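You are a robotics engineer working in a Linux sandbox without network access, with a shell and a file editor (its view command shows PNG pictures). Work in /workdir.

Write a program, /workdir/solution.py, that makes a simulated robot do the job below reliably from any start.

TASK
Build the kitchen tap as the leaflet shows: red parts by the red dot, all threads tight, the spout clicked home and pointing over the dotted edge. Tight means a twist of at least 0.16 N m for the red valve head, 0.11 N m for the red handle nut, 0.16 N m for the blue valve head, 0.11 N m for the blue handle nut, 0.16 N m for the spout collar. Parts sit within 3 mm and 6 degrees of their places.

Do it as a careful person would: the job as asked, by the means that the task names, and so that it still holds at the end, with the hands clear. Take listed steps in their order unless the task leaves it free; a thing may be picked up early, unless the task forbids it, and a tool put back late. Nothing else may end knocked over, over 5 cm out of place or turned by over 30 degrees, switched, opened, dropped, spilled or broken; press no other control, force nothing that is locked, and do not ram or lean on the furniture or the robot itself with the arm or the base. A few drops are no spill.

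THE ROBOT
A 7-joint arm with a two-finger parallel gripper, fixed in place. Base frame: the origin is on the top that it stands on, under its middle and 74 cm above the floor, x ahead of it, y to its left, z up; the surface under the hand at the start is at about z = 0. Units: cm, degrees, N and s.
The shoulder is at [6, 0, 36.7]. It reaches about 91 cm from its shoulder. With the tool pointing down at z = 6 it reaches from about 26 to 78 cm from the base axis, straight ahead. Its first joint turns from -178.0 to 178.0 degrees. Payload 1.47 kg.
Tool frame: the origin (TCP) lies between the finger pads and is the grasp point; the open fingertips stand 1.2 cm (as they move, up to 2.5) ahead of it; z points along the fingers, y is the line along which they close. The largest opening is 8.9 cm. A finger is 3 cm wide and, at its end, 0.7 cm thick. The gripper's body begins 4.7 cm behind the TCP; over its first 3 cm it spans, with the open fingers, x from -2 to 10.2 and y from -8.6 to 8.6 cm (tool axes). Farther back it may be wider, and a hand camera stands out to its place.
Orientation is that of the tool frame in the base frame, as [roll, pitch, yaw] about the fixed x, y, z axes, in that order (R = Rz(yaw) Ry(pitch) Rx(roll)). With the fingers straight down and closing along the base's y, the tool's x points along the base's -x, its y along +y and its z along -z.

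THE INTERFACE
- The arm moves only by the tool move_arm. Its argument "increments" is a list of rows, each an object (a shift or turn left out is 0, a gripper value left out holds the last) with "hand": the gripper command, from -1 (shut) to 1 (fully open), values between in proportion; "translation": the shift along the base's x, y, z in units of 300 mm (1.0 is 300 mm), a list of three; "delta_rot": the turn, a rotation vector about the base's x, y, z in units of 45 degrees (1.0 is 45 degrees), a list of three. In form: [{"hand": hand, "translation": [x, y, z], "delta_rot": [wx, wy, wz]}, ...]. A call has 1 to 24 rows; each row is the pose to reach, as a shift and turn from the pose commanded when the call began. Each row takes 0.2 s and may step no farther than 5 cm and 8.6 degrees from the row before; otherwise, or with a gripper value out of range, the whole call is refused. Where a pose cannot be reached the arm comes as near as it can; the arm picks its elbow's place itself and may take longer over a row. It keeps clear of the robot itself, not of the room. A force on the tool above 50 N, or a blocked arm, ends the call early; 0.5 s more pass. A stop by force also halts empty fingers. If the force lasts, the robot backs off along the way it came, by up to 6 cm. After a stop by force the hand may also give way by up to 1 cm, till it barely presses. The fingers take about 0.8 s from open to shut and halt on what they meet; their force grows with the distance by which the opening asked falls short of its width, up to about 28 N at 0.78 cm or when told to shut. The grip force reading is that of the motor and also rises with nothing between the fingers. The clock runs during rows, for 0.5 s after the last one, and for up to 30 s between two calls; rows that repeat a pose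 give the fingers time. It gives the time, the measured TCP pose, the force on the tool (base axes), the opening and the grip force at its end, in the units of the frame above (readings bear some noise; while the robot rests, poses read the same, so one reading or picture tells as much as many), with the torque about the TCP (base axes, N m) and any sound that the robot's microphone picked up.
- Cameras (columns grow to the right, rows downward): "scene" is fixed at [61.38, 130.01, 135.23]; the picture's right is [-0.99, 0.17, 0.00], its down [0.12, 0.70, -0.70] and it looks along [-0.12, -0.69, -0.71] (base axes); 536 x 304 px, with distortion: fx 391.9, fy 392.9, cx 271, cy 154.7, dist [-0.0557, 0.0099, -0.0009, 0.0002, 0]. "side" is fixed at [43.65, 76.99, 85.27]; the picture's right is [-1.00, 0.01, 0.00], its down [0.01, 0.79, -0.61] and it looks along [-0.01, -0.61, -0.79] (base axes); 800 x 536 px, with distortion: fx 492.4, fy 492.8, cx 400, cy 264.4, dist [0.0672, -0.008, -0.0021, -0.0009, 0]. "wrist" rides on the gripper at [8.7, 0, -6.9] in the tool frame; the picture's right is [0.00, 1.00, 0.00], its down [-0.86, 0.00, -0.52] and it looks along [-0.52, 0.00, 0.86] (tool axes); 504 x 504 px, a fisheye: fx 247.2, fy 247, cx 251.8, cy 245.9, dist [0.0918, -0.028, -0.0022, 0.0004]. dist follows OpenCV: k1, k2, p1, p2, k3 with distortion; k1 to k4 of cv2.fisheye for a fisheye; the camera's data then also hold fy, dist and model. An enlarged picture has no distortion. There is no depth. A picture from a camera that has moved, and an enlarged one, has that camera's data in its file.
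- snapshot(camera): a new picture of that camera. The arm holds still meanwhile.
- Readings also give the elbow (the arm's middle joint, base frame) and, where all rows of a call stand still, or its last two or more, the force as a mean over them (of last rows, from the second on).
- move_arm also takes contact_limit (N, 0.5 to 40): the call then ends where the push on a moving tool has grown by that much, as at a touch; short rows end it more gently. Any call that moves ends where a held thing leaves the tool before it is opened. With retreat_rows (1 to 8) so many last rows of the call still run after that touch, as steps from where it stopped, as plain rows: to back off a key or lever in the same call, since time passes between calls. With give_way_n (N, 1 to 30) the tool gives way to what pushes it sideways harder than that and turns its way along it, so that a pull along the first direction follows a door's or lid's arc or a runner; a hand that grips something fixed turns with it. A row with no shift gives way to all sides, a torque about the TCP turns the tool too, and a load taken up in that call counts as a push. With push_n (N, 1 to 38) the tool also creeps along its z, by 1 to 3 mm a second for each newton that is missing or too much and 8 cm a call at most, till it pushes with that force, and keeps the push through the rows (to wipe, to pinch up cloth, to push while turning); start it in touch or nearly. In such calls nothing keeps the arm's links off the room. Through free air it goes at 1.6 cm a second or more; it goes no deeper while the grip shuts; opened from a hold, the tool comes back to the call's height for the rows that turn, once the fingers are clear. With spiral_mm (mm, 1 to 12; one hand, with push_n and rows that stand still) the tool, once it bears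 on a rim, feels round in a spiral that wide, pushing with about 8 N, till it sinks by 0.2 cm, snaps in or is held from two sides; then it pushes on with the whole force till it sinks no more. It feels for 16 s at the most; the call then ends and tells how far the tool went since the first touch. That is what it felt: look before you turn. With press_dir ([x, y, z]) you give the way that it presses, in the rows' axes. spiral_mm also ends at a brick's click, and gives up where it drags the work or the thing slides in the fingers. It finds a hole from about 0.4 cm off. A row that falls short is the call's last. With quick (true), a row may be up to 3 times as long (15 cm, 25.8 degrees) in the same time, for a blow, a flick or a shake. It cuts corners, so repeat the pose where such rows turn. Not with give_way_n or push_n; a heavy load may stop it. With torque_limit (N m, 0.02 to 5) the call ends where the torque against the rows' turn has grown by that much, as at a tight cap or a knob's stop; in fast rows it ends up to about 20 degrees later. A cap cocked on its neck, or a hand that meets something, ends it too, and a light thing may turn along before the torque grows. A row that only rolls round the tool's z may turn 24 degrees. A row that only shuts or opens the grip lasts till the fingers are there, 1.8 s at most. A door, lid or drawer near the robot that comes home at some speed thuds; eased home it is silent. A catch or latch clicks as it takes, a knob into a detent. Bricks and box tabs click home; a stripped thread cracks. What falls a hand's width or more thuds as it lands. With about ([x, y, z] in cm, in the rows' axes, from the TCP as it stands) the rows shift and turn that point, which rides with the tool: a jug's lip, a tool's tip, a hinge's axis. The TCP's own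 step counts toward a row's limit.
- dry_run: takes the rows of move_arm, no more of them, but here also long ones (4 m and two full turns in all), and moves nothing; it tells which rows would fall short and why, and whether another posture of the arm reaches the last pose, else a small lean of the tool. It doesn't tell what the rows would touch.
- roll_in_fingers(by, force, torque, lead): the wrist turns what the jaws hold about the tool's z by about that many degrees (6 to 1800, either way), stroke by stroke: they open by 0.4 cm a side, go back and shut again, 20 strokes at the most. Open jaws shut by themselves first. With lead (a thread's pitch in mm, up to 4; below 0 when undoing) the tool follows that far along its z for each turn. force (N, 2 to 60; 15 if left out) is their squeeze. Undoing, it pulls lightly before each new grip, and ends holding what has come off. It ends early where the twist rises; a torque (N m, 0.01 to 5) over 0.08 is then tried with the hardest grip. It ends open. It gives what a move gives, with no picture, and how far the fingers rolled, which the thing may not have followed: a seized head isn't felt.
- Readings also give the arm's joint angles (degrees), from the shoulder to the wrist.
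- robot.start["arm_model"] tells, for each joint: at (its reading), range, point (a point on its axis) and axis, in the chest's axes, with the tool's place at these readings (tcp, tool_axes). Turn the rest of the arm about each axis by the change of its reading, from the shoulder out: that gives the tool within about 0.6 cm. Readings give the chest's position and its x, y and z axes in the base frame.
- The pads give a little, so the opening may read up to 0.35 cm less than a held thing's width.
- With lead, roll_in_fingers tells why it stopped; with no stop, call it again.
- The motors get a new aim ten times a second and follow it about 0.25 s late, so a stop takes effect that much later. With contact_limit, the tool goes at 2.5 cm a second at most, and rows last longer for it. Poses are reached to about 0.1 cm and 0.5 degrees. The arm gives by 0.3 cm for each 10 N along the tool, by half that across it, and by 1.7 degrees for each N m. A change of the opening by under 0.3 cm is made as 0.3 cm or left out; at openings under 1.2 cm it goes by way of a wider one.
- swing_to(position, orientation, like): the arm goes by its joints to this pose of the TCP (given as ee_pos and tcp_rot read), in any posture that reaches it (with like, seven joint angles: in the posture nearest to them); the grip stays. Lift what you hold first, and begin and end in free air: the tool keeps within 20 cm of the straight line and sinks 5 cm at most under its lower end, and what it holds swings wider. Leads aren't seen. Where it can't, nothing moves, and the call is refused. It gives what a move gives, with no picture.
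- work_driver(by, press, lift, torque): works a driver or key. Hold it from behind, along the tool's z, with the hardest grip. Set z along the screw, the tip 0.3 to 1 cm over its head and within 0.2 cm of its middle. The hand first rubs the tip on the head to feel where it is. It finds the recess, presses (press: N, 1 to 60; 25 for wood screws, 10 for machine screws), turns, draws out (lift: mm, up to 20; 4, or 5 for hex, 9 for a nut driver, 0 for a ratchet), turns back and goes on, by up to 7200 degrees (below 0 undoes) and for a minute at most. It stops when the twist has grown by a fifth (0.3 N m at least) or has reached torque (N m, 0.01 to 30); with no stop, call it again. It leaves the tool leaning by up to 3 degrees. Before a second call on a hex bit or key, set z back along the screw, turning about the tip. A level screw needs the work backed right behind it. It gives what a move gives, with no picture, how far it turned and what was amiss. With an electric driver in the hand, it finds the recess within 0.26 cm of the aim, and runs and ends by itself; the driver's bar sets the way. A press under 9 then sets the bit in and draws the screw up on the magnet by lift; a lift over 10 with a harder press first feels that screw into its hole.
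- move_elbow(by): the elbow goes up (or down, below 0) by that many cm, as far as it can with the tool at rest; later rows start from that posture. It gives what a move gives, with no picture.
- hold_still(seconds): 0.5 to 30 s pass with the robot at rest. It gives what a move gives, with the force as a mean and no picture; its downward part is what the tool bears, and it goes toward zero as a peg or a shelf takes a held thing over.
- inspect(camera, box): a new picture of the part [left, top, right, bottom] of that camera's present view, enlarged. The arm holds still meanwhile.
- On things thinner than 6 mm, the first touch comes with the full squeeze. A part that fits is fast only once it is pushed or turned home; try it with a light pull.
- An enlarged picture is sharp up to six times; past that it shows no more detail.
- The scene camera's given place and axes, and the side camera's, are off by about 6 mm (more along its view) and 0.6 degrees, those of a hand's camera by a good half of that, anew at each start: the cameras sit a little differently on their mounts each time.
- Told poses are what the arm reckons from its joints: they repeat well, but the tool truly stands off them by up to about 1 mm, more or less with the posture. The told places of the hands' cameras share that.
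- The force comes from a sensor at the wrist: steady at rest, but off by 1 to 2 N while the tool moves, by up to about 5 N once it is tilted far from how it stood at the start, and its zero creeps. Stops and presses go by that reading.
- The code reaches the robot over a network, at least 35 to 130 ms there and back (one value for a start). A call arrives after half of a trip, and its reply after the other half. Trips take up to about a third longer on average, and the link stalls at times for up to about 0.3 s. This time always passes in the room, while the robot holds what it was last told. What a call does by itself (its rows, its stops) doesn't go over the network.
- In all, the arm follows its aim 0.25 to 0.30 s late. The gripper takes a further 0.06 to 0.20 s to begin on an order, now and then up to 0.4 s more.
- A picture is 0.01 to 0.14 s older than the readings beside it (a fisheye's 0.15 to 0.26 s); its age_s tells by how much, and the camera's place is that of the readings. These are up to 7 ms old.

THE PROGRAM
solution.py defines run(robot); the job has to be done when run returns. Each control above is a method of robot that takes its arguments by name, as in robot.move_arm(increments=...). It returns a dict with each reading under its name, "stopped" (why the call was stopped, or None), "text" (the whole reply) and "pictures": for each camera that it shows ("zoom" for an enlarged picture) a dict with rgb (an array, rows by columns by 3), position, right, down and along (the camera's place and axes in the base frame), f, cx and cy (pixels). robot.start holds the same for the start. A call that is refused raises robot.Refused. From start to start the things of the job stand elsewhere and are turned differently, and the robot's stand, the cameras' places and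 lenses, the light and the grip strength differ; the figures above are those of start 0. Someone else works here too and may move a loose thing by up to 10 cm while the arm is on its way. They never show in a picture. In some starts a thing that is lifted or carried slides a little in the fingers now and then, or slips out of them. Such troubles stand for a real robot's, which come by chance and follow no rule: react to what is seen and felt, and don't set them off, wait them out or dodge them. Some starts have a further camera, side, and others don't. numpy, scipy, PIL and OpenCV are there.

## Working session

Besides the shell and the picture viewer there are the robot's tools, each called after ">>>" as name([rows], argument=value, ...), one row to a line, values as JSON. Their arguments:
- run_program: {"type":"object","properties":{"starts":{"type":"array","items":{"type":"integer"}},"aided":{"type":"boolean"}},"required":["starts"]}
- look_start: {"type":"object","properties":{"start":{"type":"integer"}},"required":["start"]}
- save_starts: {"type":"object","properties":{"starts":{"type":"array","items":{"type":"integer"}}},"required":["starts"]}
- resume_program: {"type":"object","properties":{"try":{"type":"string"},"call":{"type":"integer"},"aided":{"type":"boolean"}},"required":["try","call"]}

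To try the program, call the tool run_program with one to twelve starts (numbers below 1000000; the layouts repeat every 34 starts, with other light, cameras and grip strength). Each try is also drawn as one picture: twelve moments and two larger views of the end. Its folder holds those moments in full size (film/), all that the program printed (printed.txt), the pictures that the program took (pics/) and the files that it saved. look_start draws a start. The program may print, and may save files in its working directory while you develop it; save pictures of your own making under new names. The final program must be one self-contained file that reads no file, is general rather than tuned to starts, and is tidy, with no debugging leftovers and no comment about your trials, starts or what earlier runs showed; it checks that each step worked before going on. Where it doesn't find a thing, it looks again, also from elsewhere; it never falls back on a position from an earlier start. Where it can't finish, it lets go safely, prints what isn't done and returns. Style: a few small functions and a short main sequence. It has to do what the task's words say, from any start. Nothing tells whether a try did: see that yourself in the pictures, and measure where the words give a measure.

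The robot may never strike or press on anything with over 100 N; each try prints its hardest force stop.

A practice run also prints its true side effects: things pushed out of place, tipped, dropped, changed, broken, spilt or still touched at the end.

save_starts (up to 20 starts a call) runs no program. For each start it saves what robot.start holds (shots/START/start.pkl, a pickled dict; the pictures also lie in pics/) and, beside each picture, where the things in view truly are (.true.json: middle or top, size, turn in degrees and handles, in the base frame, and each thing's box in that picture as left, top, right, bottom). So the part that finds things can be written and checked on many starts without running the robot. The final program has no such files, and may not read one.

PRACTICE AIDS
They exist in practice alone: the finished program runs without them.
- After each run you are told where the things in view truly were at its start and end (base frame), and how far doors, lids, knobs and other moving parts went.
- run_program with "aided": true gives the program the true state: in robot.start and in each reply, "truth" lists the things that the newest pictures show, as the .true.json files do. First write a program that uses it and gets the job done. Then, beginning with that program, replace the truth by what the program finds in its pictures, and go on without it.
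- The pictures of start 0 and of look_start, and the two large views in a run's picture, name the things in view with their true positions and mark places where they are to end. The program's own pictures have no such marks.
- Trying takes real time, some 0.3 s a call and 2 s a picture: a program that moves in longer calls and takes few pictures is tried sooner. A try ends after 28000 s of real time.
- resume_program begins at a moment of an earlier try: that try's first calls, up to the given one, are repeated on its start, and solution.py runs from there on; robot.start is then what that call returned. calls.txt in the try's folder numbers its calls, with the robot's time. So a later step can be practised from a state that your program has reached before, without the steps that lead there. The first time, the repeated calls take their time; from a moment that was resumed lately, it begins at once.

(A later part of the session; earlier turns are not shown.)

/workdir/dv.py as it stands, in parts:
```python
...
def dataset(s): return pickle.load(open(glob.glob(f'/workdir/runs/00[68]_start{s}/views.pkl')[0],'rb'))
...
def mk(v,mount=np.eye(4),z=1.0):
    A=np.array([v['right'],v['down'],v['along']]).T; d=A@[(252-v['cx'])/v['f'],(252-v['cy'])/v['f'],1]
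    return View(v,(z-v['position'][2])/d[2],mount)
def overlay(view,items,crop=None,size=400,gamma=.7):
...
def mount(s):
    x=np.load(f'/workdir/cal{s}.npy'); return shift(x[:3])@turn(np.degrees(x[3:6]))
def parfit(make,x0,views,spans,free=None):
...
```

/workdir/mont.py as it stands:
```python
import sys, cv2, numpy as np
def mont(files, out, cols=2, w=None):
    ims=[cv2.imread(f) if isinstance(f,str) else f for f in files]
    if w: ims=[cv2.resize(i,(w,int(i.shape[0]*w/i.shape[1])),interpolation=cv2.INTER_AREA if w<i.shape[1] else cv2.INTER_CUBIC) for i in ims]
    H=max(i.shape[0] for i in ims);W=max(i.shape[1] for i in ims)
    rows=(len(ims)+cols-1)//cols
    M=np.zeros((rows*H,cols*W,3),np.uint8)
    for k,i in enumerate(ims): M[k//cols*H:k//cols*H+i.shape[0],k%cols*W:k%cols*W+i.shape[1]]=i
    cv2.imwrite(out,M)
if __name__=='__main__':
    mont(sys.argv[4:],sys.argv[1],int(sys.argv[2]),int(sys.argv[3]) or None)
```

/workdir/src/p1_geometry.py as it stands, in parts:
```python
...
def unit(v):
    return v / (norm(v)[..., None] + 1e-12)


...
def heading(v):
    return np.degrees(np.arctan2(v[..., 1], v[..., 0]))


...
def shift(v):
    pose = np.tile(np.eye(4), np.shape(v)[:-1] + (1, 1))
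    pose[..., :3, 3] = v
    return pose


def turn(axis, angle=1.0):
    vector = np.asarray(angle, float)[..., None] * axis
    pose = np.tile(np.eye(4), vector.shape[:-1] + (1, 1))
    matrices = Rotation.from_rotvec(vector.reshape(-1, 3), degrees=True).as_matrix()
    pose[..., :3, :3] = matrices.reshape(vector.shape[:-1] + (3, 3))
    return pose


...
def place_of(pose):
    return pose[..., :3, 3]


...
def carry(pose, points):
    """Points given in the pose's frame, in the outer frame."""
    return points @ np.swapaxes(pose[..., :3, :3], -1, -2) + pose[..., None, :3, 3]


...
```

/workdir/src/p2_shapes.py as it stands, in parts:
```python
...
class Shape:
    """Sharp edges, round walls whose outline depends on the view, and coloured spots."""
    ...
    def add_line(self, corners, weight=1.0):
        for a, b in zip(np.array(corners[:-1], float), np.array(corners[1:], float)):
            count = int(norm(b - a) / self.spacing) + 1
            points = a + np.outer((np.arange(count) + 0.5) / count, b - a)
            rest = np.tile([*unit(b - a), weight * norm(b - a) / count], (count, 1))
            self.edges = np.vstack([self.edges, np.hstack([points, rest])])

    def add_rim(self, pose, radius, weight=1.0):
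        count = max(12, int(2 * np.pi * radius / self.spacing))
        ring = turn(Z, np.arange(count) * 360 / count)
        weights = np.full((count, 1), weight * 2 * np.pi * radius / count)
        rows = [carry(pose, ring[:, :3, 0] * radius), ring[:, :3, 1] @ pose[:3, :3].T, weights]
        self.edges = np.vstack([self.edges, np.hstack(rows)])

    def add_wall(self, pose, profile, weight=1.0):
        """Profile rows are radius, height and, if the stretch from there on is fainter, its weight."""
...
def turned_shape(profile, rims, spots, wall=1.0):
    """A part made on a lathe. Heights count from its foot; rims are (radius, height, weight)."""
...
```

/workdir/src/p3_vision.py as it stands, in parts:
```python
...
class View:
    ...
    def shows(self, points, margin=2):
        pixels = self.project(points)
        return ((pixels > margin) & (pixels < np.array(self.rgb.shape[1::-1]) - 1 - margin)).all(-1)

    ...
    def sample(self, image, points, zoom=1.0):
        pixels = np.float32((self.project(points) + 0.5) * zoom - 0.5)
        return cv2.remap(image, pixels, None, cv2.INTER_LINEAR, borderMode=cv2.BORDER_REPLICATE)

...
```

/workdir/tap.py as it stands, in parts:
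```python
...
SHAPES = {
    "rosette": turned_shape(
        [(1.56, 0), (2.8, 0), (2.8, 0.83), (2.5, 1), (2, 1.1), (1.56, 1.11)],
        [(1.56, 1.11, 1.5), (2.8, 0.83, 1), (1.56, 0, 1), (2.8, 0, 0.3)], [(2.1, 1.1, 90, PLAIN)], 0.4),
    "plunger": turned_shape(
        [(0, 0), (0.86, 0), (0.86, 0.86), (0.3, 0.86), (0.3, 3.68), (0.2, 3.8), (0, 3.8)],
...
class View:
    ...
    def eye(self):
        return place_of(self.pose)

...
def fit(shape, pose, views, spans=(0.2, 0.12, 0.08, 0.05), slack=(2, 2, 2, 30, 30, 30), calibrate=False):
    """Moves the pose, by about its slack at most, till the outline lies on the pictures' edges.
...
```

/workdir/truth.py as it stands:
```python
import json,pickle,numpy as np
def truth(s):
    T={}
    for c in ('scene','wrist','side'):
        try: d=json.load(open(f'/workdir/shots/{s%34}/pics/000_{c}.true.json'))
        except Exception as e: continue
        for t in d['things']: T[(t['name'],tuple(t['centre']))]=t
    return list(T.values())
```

View /workdir/pics/m.png

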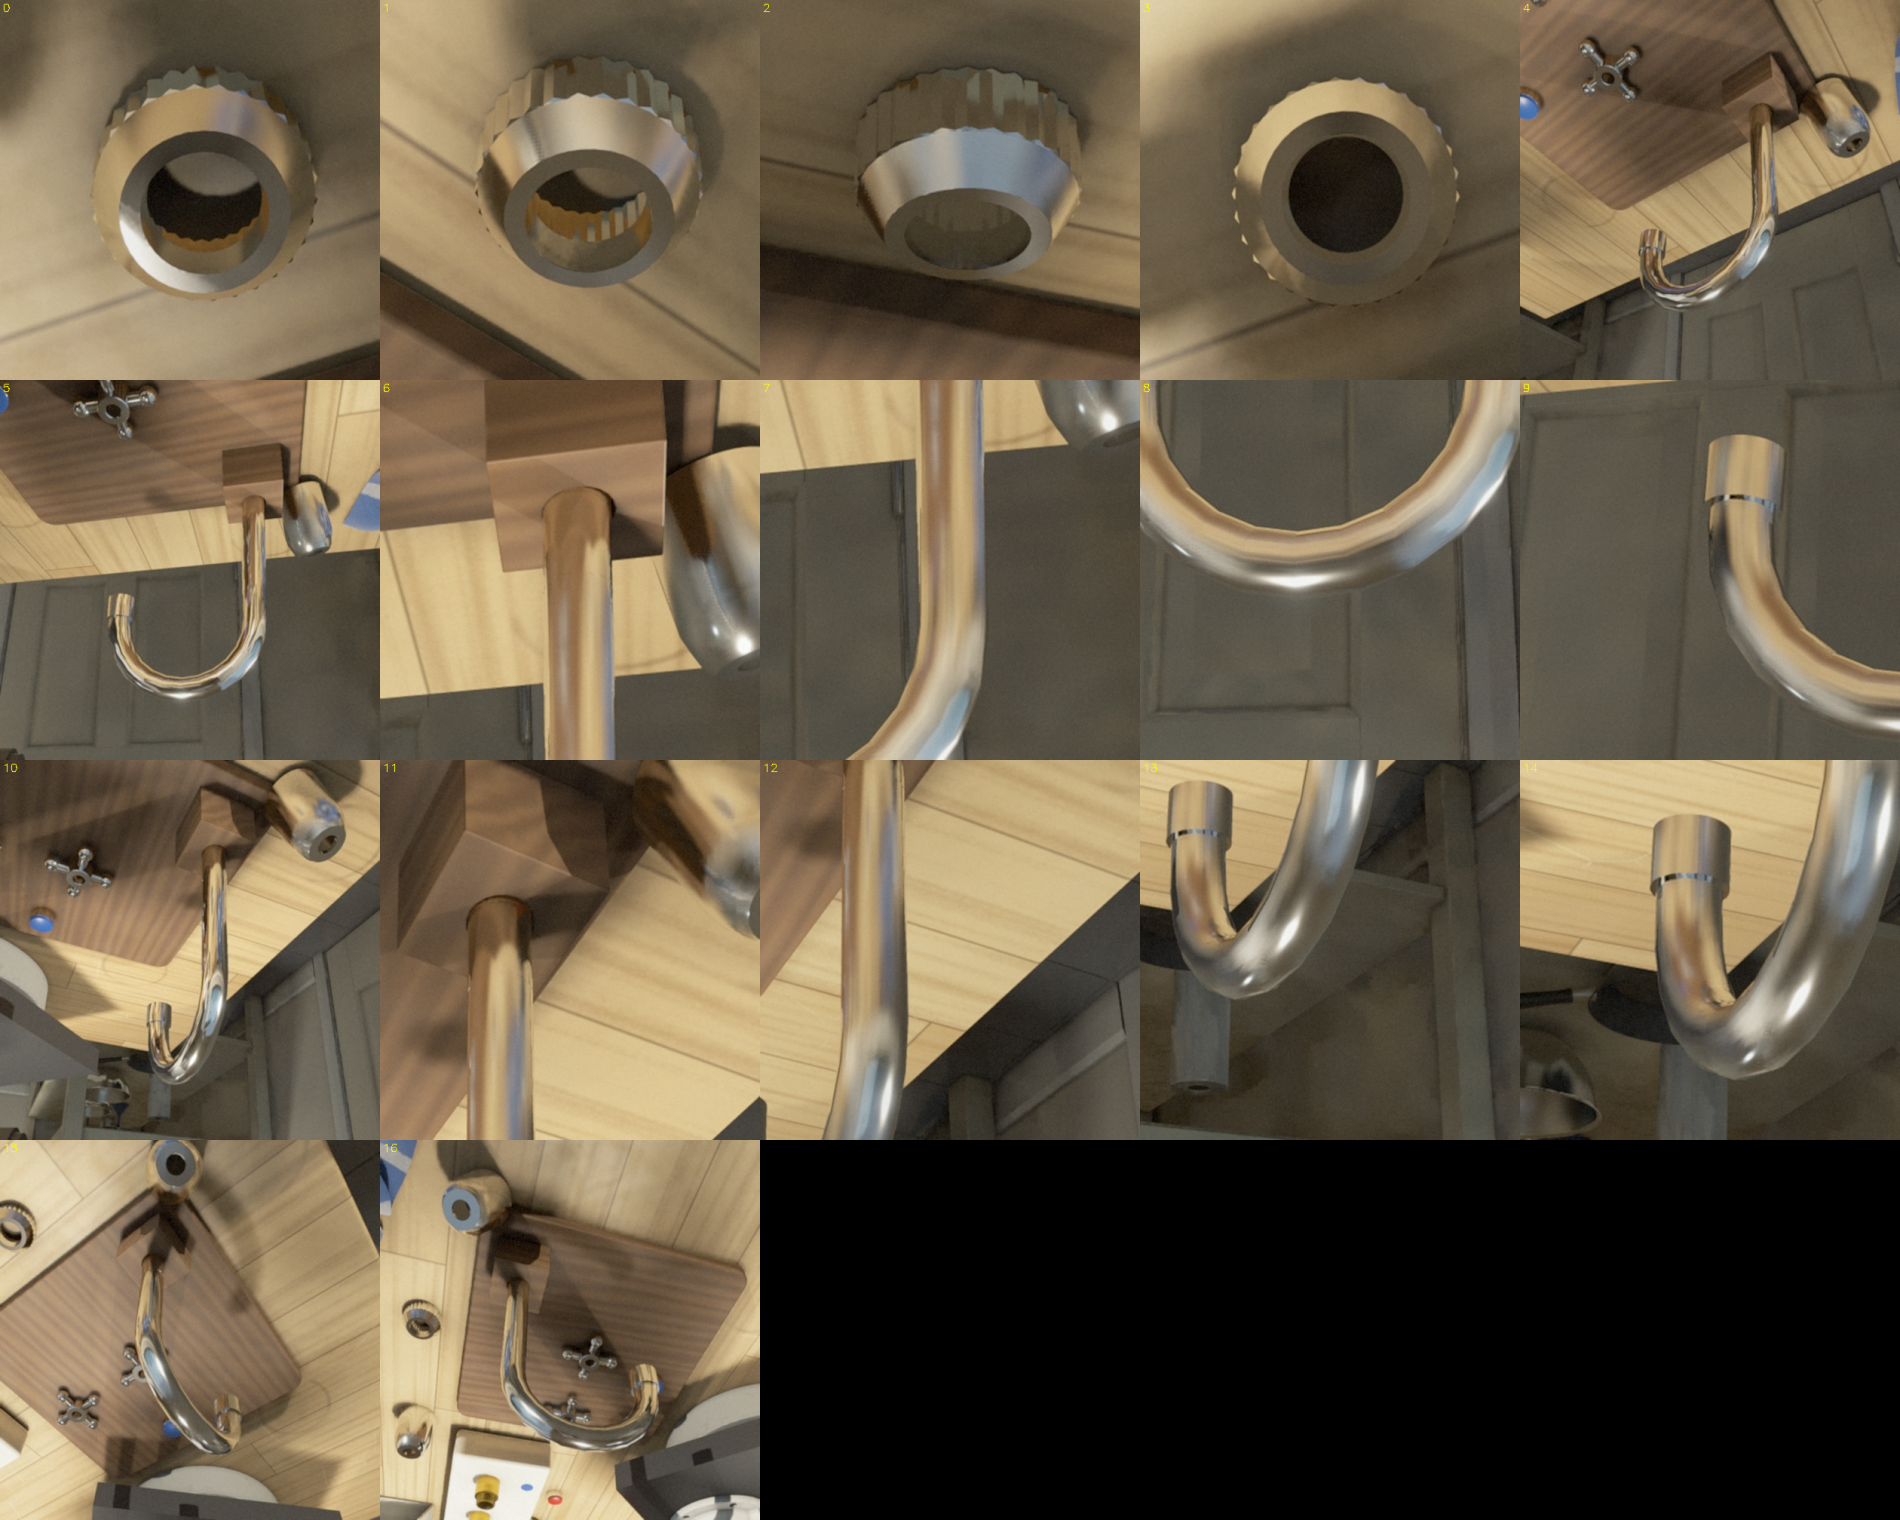

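```bash
cd /workdir && cat > py <<'E'
#!/bin/sh
cd /workdir && PYTHONPATH=/workdir:$PYTHONPATH exec python3 "$@"
E
chmod +x py; ./py /tmp/t1.py
```

```text
[ 22.97 -36.12   0.01   1.8    1.14   1.34   1.87   1.01   0.97]
[ 10.87 -36.81   4.63] [  3.56 -29.48  13.73]
block [  9.78 -35.67   1.35] [ 10.79 -39.56   2.38] [ 11.53 -34.28   6.92]
[ 10.75 -36.66  13.52   0.78  14.33   5.12   1.01  12.11  13.83   4.47]
```

View /workdir/pics/m.png

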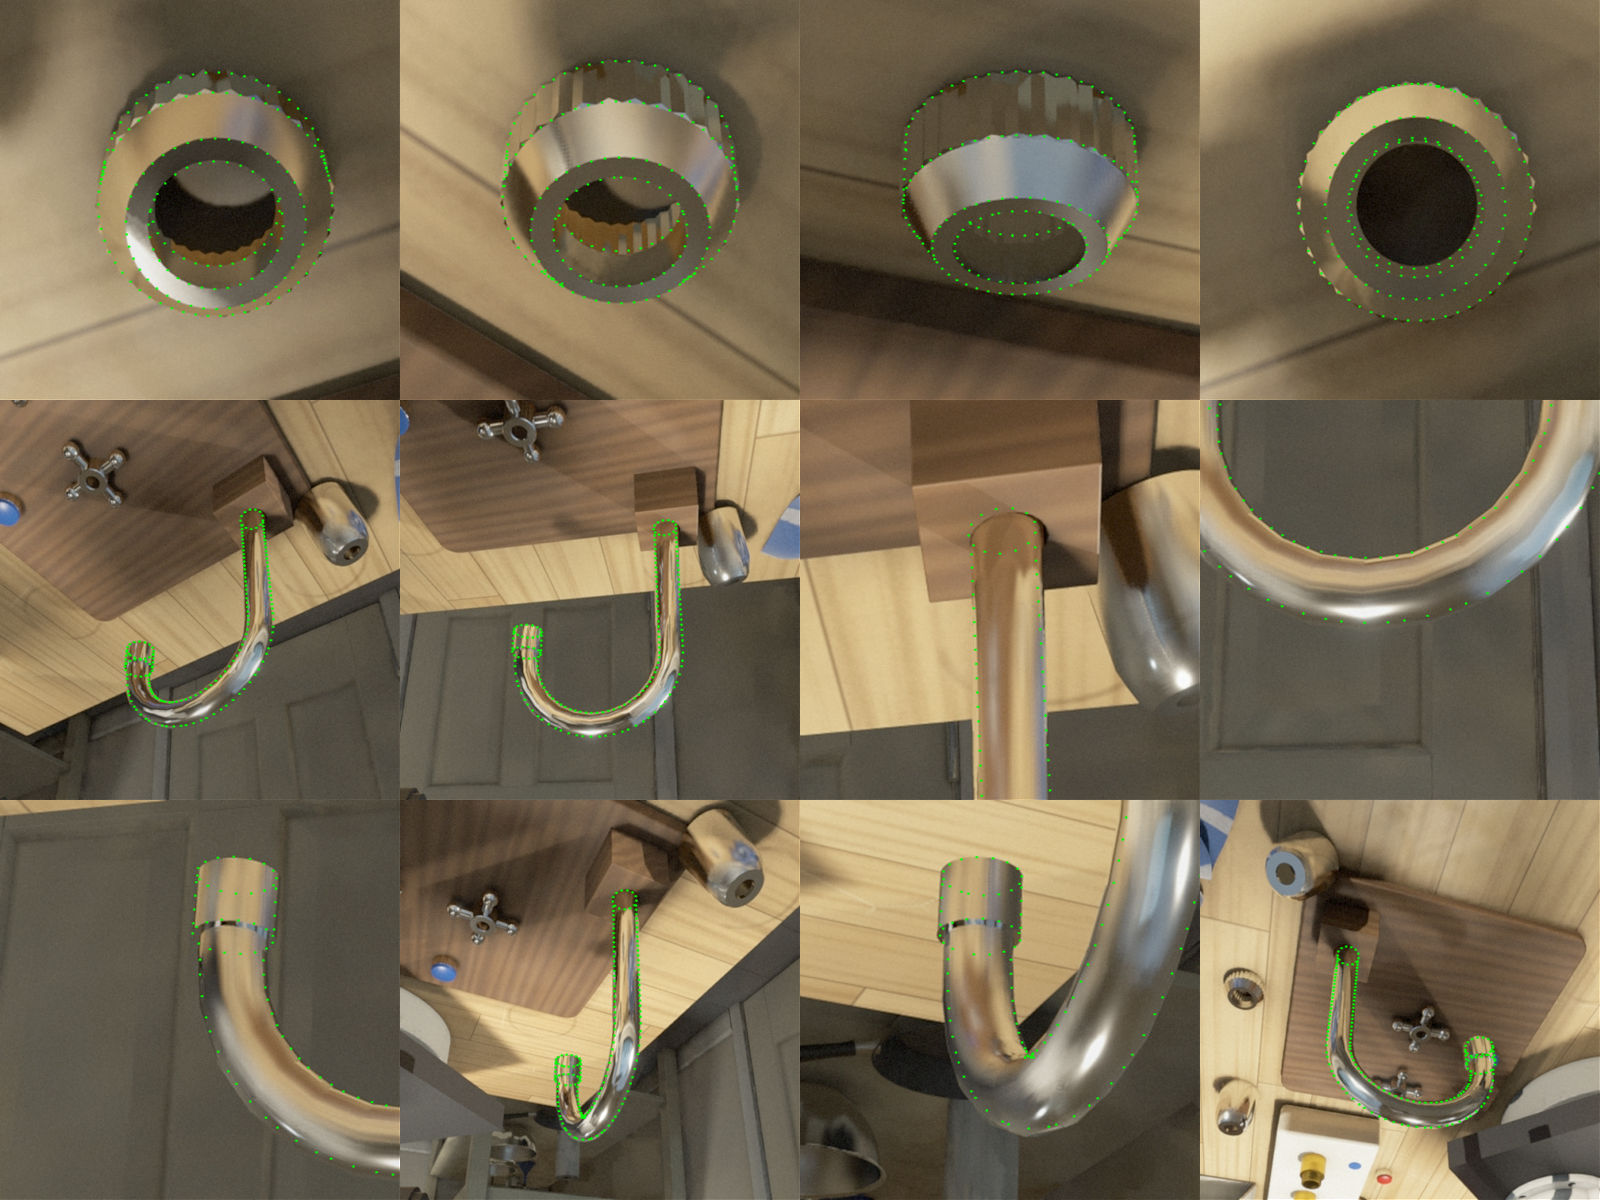

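```bash
cd /workdir && cat > /tmp/t1.py <<'E'
from dv import *
V=pickle.load(open('runs/009_start0/views.pkl','rb')); M=mount(0)
vs=[mk(v,M,12) for v in V[4:]]
def make(x):
    X0,Y0,yaw,r,zs,R,rc,z1,z2,zb,t1,t2=x
    s=Shape(0.2); s.add_wall(np.eye(4),[(r,zb+.5),(r,zs)])
    for a in np.arange(0,180,7.5):
        s.add_wall(shift([R,0,zs])@turn(Y,a+3.75)@shift([-R,0,0]),[(r,-.3),(r,.3)])
    s.add_wall(shift([2*R,0,0]),[(rc,z1),(rc,z2)]); s.add_rim(shift([2*R,0,z1]),rc,.5); s.add_rim(shift([2*R,0,z2]),rc,.5); s.add_rim(shift([0,0,zb]),r+.05,.5)
    return s,shift([X0,Y0,0])@turn(Z,yaw*10)@shift(Z*4.5)@turn(np.array([t1,t2,0])*5)@shift(-Z*4.5)
x=parfit(make,[10.85,-36.8,13.5,.78,14.3,5.1,1,12.1,13.8,4.5,0,.3],vs,[.3,.2,.15,.1,.06,.06,.04]); print(x)
V=pickle.load(open('runs/005_start0/views.pkl','rb'))
vs=[mk(v,M,3) for v in V[28:31]]
def make(x):
    X0,Y0,z0,r0,r1,r2,r3,r4,rt,rb=x
    s=turned_shape([(1.9,0),(r0,0),(r1,1.5),(r2,3),(r3,4),(r4,4.9),(rt,5.5),(rb,5.5),(rb,5),(1.2,5),(1.7,3)],[(rt,5.5,1),(rb,5.5,1),(r0,0,1)],[],1)
    return s,shift([X0,Y0,z0+2.75])
x=parfit(make,[34,-25.3,0,2.15,2.1,2.05,1.9,1.65,1.34,.7],vs,[.2,.15,.1,.06,.06,.04]); print(x)
ims=[overlay(v,[make(x)]) for v in vs]
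vs=[mk(v,M,2) for v in V[34:37]]
def make(x):
    X0,Y0,z0,yaw,rh,rb,ra,rball,c,zb=x
    s=turned_shape([(rb, 0), (rh, 0, 0.3), (rh, 1.55), (rh-.03, 1.6), (rb, 1.6)],[(rb, 1.6, 2), (rh, 1.57, 1), (rb, 0, 2), (rh, 0.03, 0.5)],[])
    s.round_about_z=False
    ball = [(rball * np.sin(a), c - rball * np.cos(a)) for a in np.linspace(0.8, 3.1, 14)]
    for spin in range(0, 360, 90):
        s.add_wall(turn(Z, spin) @ shift(Z * zb) @ turn(Y, 90), [(ra, 1.1),(ra,c-rball*.8)], 0.6)
        s.add_wall(turn(Z, spin) @ shift(Z * zb) @ turn(Y, 90), ball, 0.6)
    return s,shift([X0,Y0,z0+.8])@turn(Z,yaw*20)
x=parfit(make,[16.8,-18.5,1.2,45/20,1.05,.5,.35,.52,2.35,.1],vs,[.2,.15,.1,.06,.06,.04]); print(x)
ims+=[overlay(v,[make(x)]) for v in vs]
mont(ims,'pics/m.png',3)
E
./py /tmp/t1.py
cat > /tmp/t2.py <<'E'
from dv import *
def ortho(s,z,M=np.eye(4),names=('tile',),res=.1,box=(-60,60,-25,45),frame=None):
    D=dataset(s); O,U=D['O'],D['U']; W=np.array([-U[1],U[0]])
    if frame is None: frame=shift([*O,0])@turn(Z,heading(U))
    u=np.arange(box[0],box[1],res); v=np.arange(box[3],box[2],-res)
    P=carry(frame,np.stack([*np.meshgrid(u,v),np.full((len(v),len(u)),z)],-1).reshape(-1,3)).reshape(len(v),len(u),3)
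    out=np.zeros((len(v),len(u),3),np.uint8); best=np.full(P.shape[:2],-1.)
    for w in D['views']:
        if w['name'] not in names: continue
        vw=mk(w,M); c=np.where(vw.shows(P),unit(vw.eye-P)[...,2],-1); m=c>best
        out[m]=vw.sample(vw.rgb,P)[m]; best[m]=c[m]
    im=(255*(out[...,::-1]/255.)**.7).astype(np.uint8).copy()
    return im,frame
if __name__=='__main__':
    ims=[]
    for s,z in((0,1.2),(11,1.2)):
        im,f=ortho(s,z,mount(s))
        for a in range(-60,60,10): cv2.line(im,((a+60)*10,0),((a+60)*10,700),(0,255,0),1); cv2.putText(im,str(a),((a+60)*10+2,12),0,.4,(0,255,255))
        for a in range(-20,45,10): cv2.line(im,(0,(45-a)*10),(1200,(45-a)*10),(0,255,0),1); cv2.putText(im,str(a),(2,(45-a)*10-2),0,.4,(0,255,255))
        ims.append(im)
    mont(ims,'pics/o.png',1)
E
./py /tmp/t2.py
```

```text
[ 10.91 -36.74  13.48   0.83  14.68   5.     1.03  12.55  14.24   4.66  -0.11   0.44]
[ 33.98 -25.23  -0.01   2.14   2.09   2.02   1.98   1.7    1.34   0.69]
[ 16.85 -18.48   1.14   2.24   1.05   0.49   0.32   0.51   2.3    0.2 ]
```

View /workdir/pics/m.png

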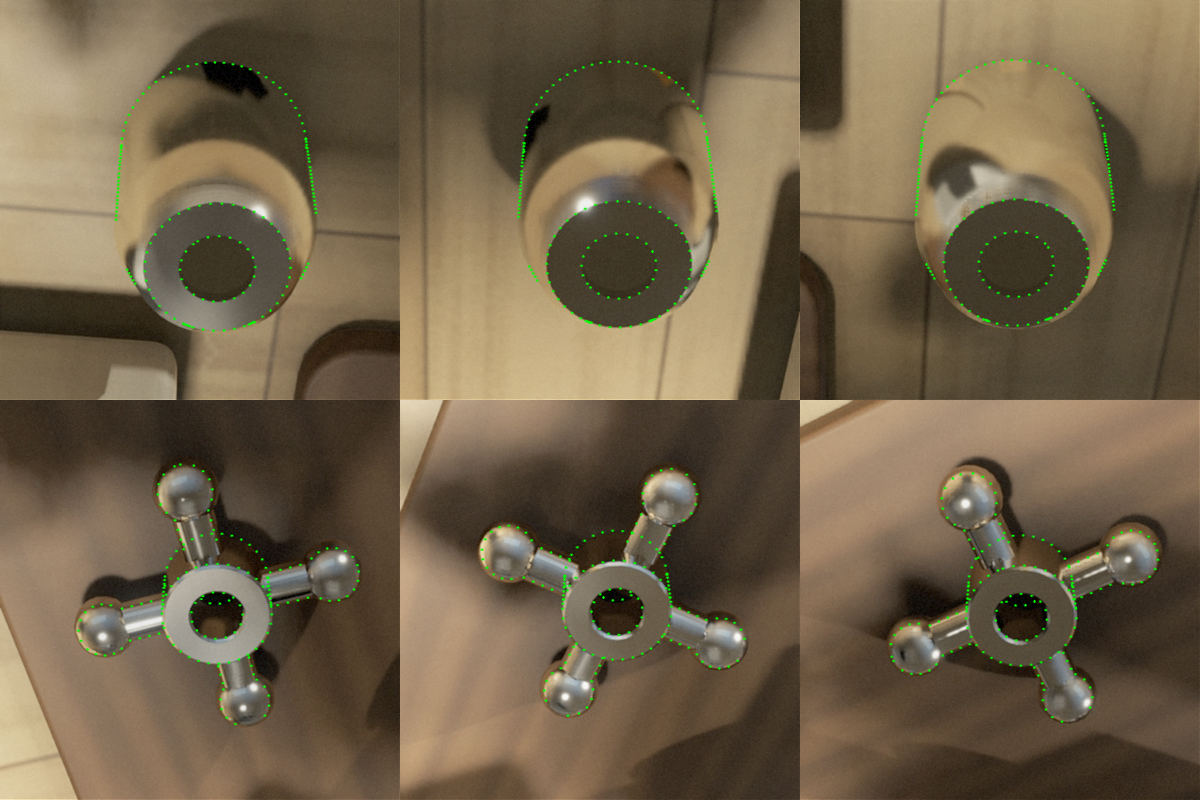

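View /workdir/pics/o.png

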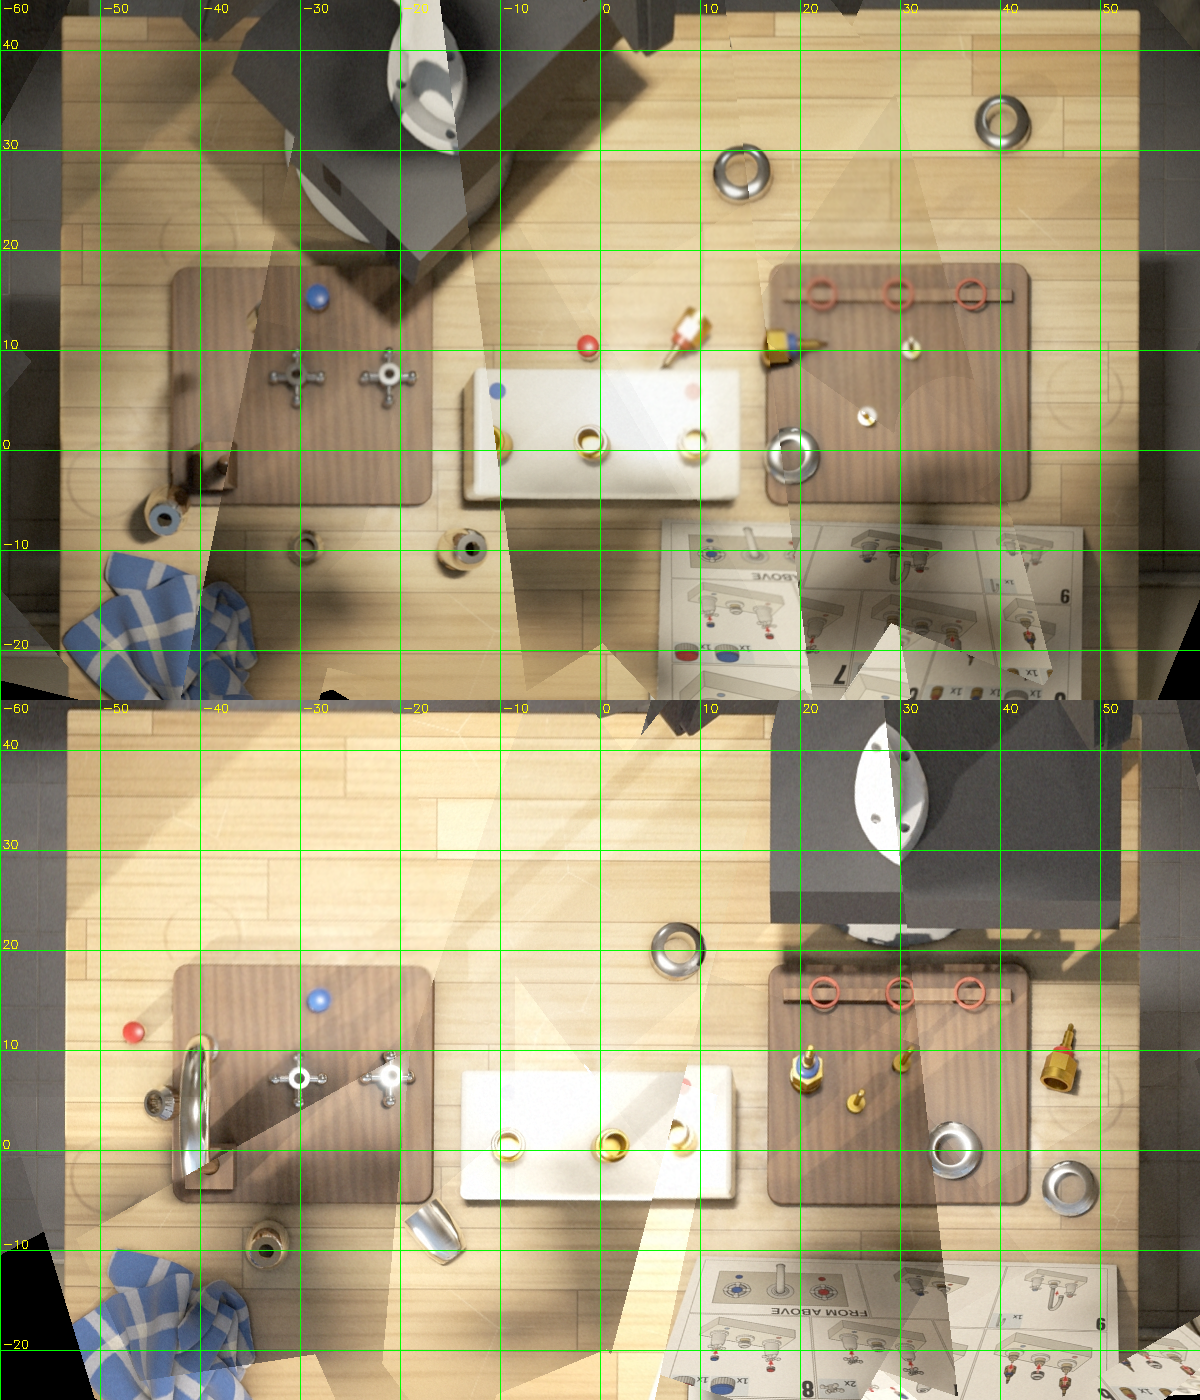

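```bash
cd /workdir && cp /tmp/t2.py orth.py && cat > /tmp/t3.py <<'E'
from orth import *
ims=[]
for s in STARTS:
    if s in (0,11): continue
    im,f=ortho(s,1.2,res=.19,box=(-60,60,-22,42)); cv2.putText(im,str(s),(3,20),0,.7,(0,0,255),2); ims.append(im)
mont(ims,'pics/o.png',3)
E
./py /tmp/t3.py
```

```text
(no output)
```

View /workdir/pics/o.png

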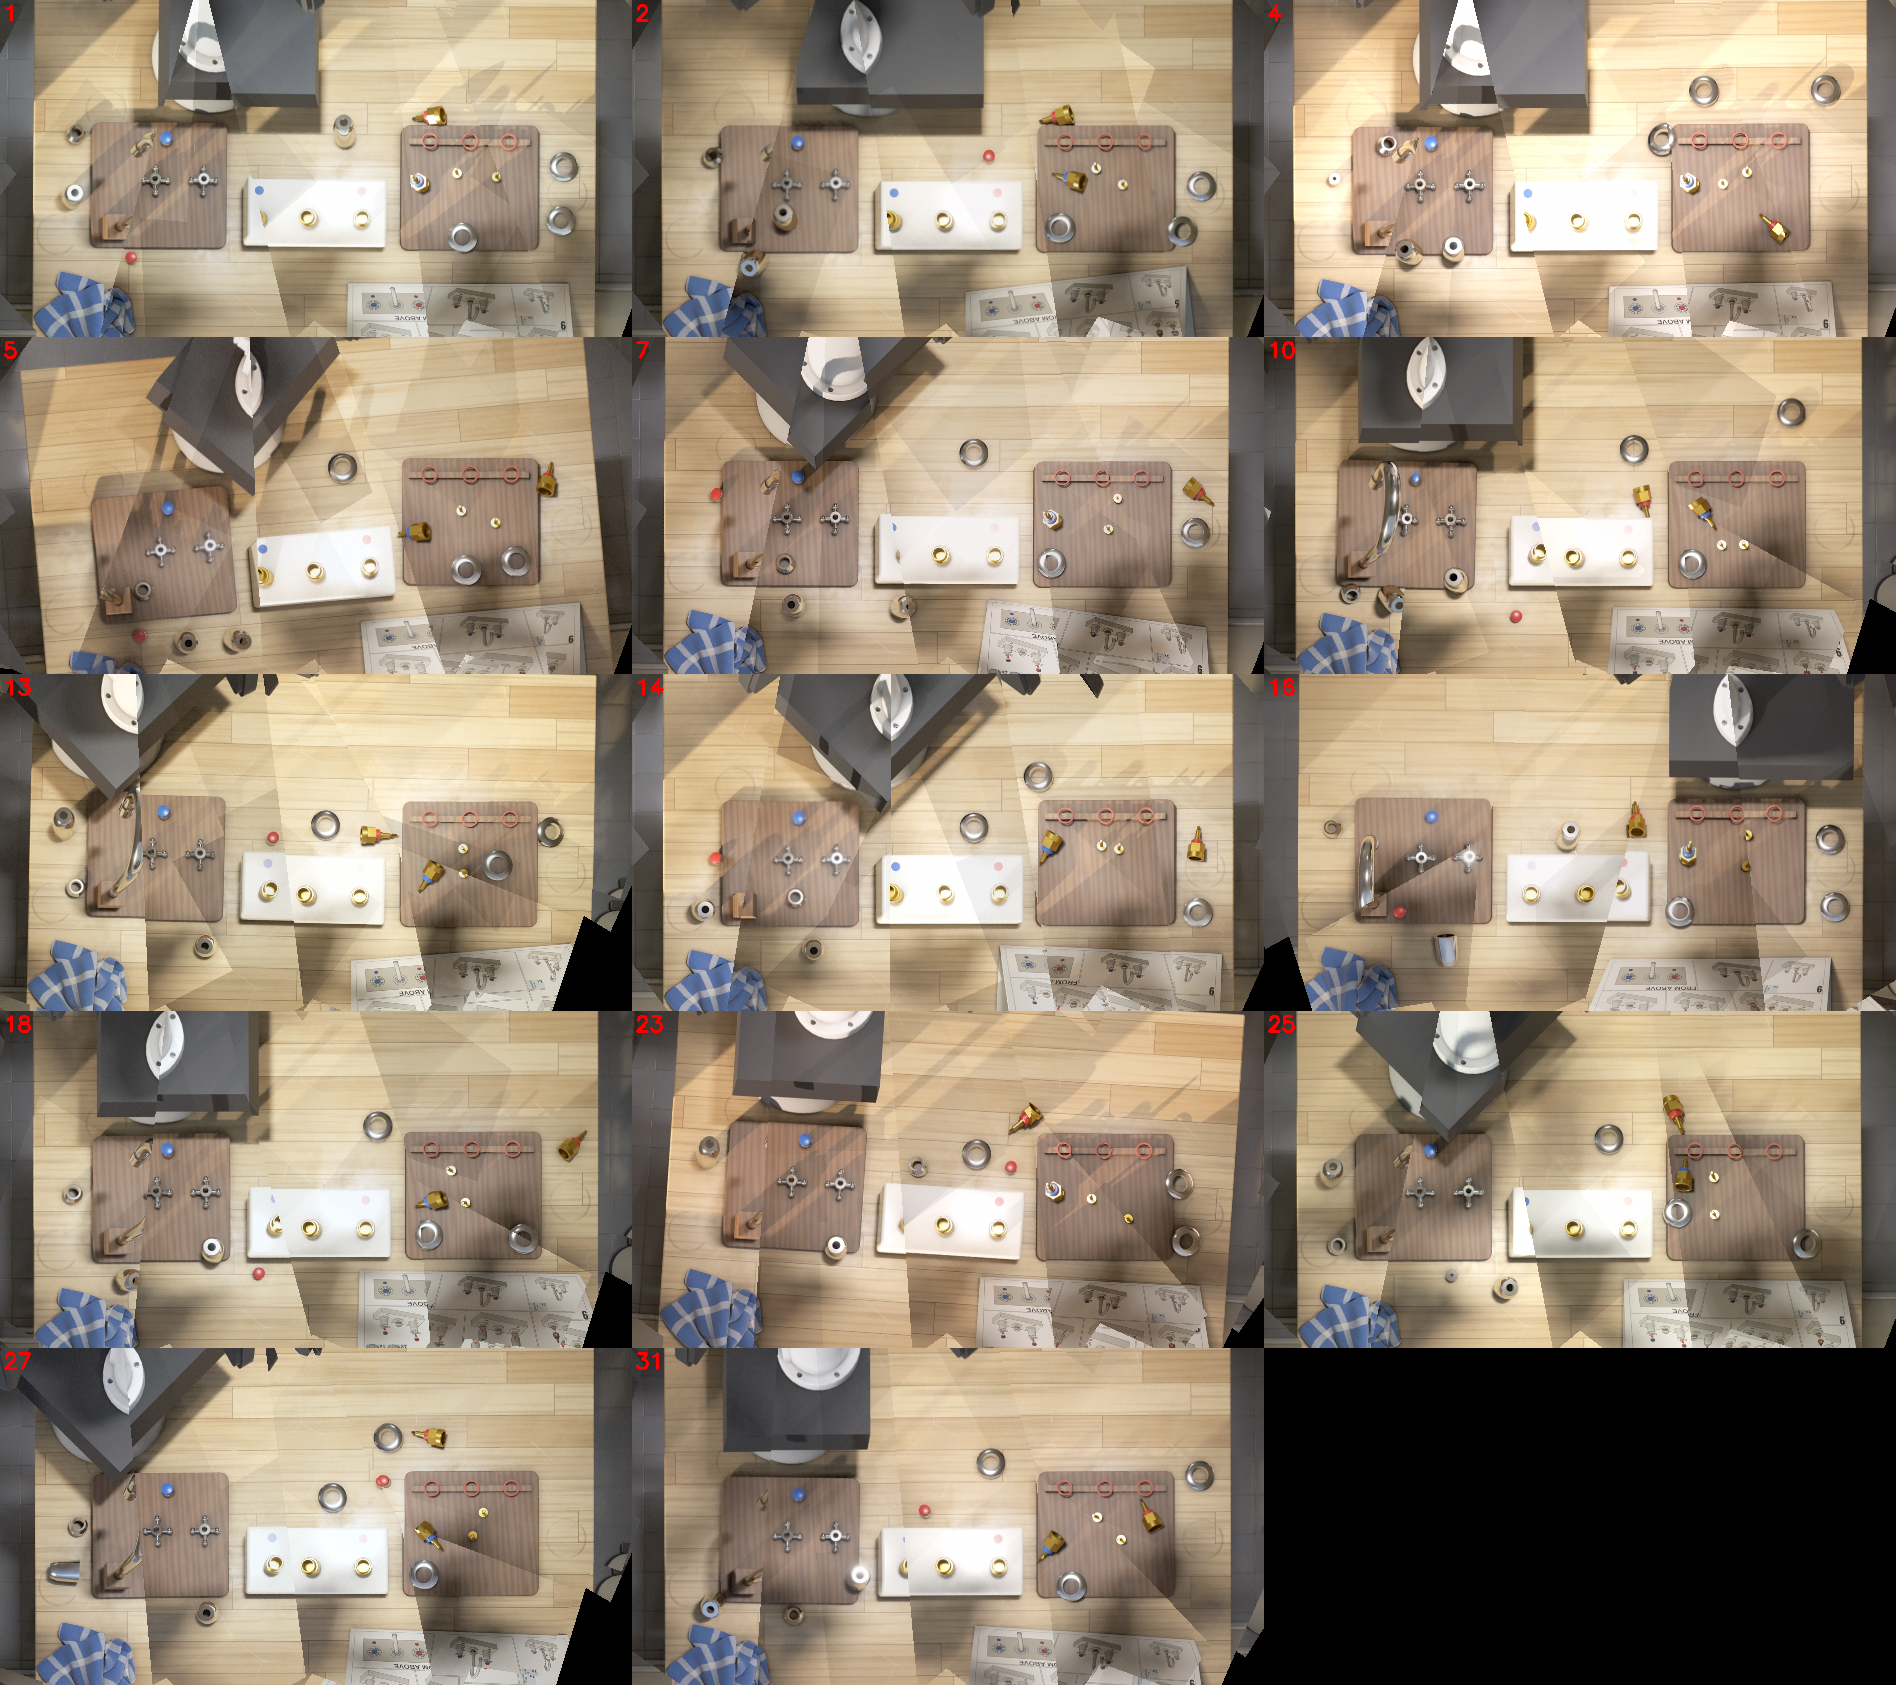

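```bash
cd /workdir && cat > /tmp/t1.py <<'E'
from dv import *
ims=[]
for s in (0,11,14):
    D=dataset(s); M=mount(s); O,U=D['O'],D['U']
    vs=[mk(v,M,5) for v in D['views'] if v['name'] in('body','sock')]
    T,sc=fit(SHAPES['tap'],shift([*O,0])@turn(Z,heading(U)),vs,(.6,.4,.2,.1,.05),(2,2,.3,.1,.1,5)); print(place_of(T),heading(T[:3,0]),sc)
    vb=[mk(v,M,5) for v in D['views'] if v['name'] in('body',)]
    def make(x):
        a,b,c,du,dv,r,z=x
        s=Shape(.2); s.add_line([(-a,b,z-.1),(a,b,z-.1),(a,c,z-.1),(-a,c,z-.1),(-a,b,z-.1)])
        for k in(-1,1): s.add_rim(shift([k*du,dv,z]),r)
        return s,T
    x=parfit(make,[13.3,-4.5,7.3,9,5.2,.8,4.5],vb,[.8,.5,.3,.2,.1,.1]); print(x)
    if s!=14: ims+=[overlay(v,[make(x)],size=504) for v in vb[:3]]
mont(ims,'pics/m.png',3)
E
./py /tmp/t1.py
cat > /tmp/t3.py <<'E'
from orth import *
ims=[]
for s,z in ((11,10),(2,10),(31,10),(0,10)):
    im,f=ortho(s,z,res=.1,box=(-30,30,-30,30),frame=np.eye(4)); cv2.putText(im,str(s),(3,40),0,.7,(0,0,255),2)
    for a in range(-30,30,5): cv2.line(im,((a+30)*10,0),((a+30)*10,600),(0,155,0),1); cv2.putText(im,str(a),((a+30)*10+2,12),0,.4,(0,255,255)); cv2.line(im,(0,(30-a)*10),(600,(30-a)*10),(0,155,0),1); cv2.putText(im,str(a),(2,(30-a)*10-2),0,.4,(0,255,255))
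    ims.append(im)
ims+=[cv2.resize(cv2.imread(f'shots/{s}/pics/000_{c}.png'),(600,400)) for s,c in((2,'scene'),(11,'scene'))]
mont(ims,'pics/o.png',3)
E
./py /tmp/t3.py
```

```text
[36.91 -8.57 -0.03] 44.86423014057768 0.27724865531038984
[13.43 -4.8   7.16  9.08  5.1   0.74  4.48]
[ 32.07 -29.99   0.01] 89.68212910962227 0.329622908714101
[13.5  -4.87  7.12  9.11  5.06  0.76  4.42]
[ 33.45 -12.17   0.09] 44.42524094329369 0.20409293187287583
[13.48 -4.9   7.13  9.1   5.09  0.76  4.4 ]
```

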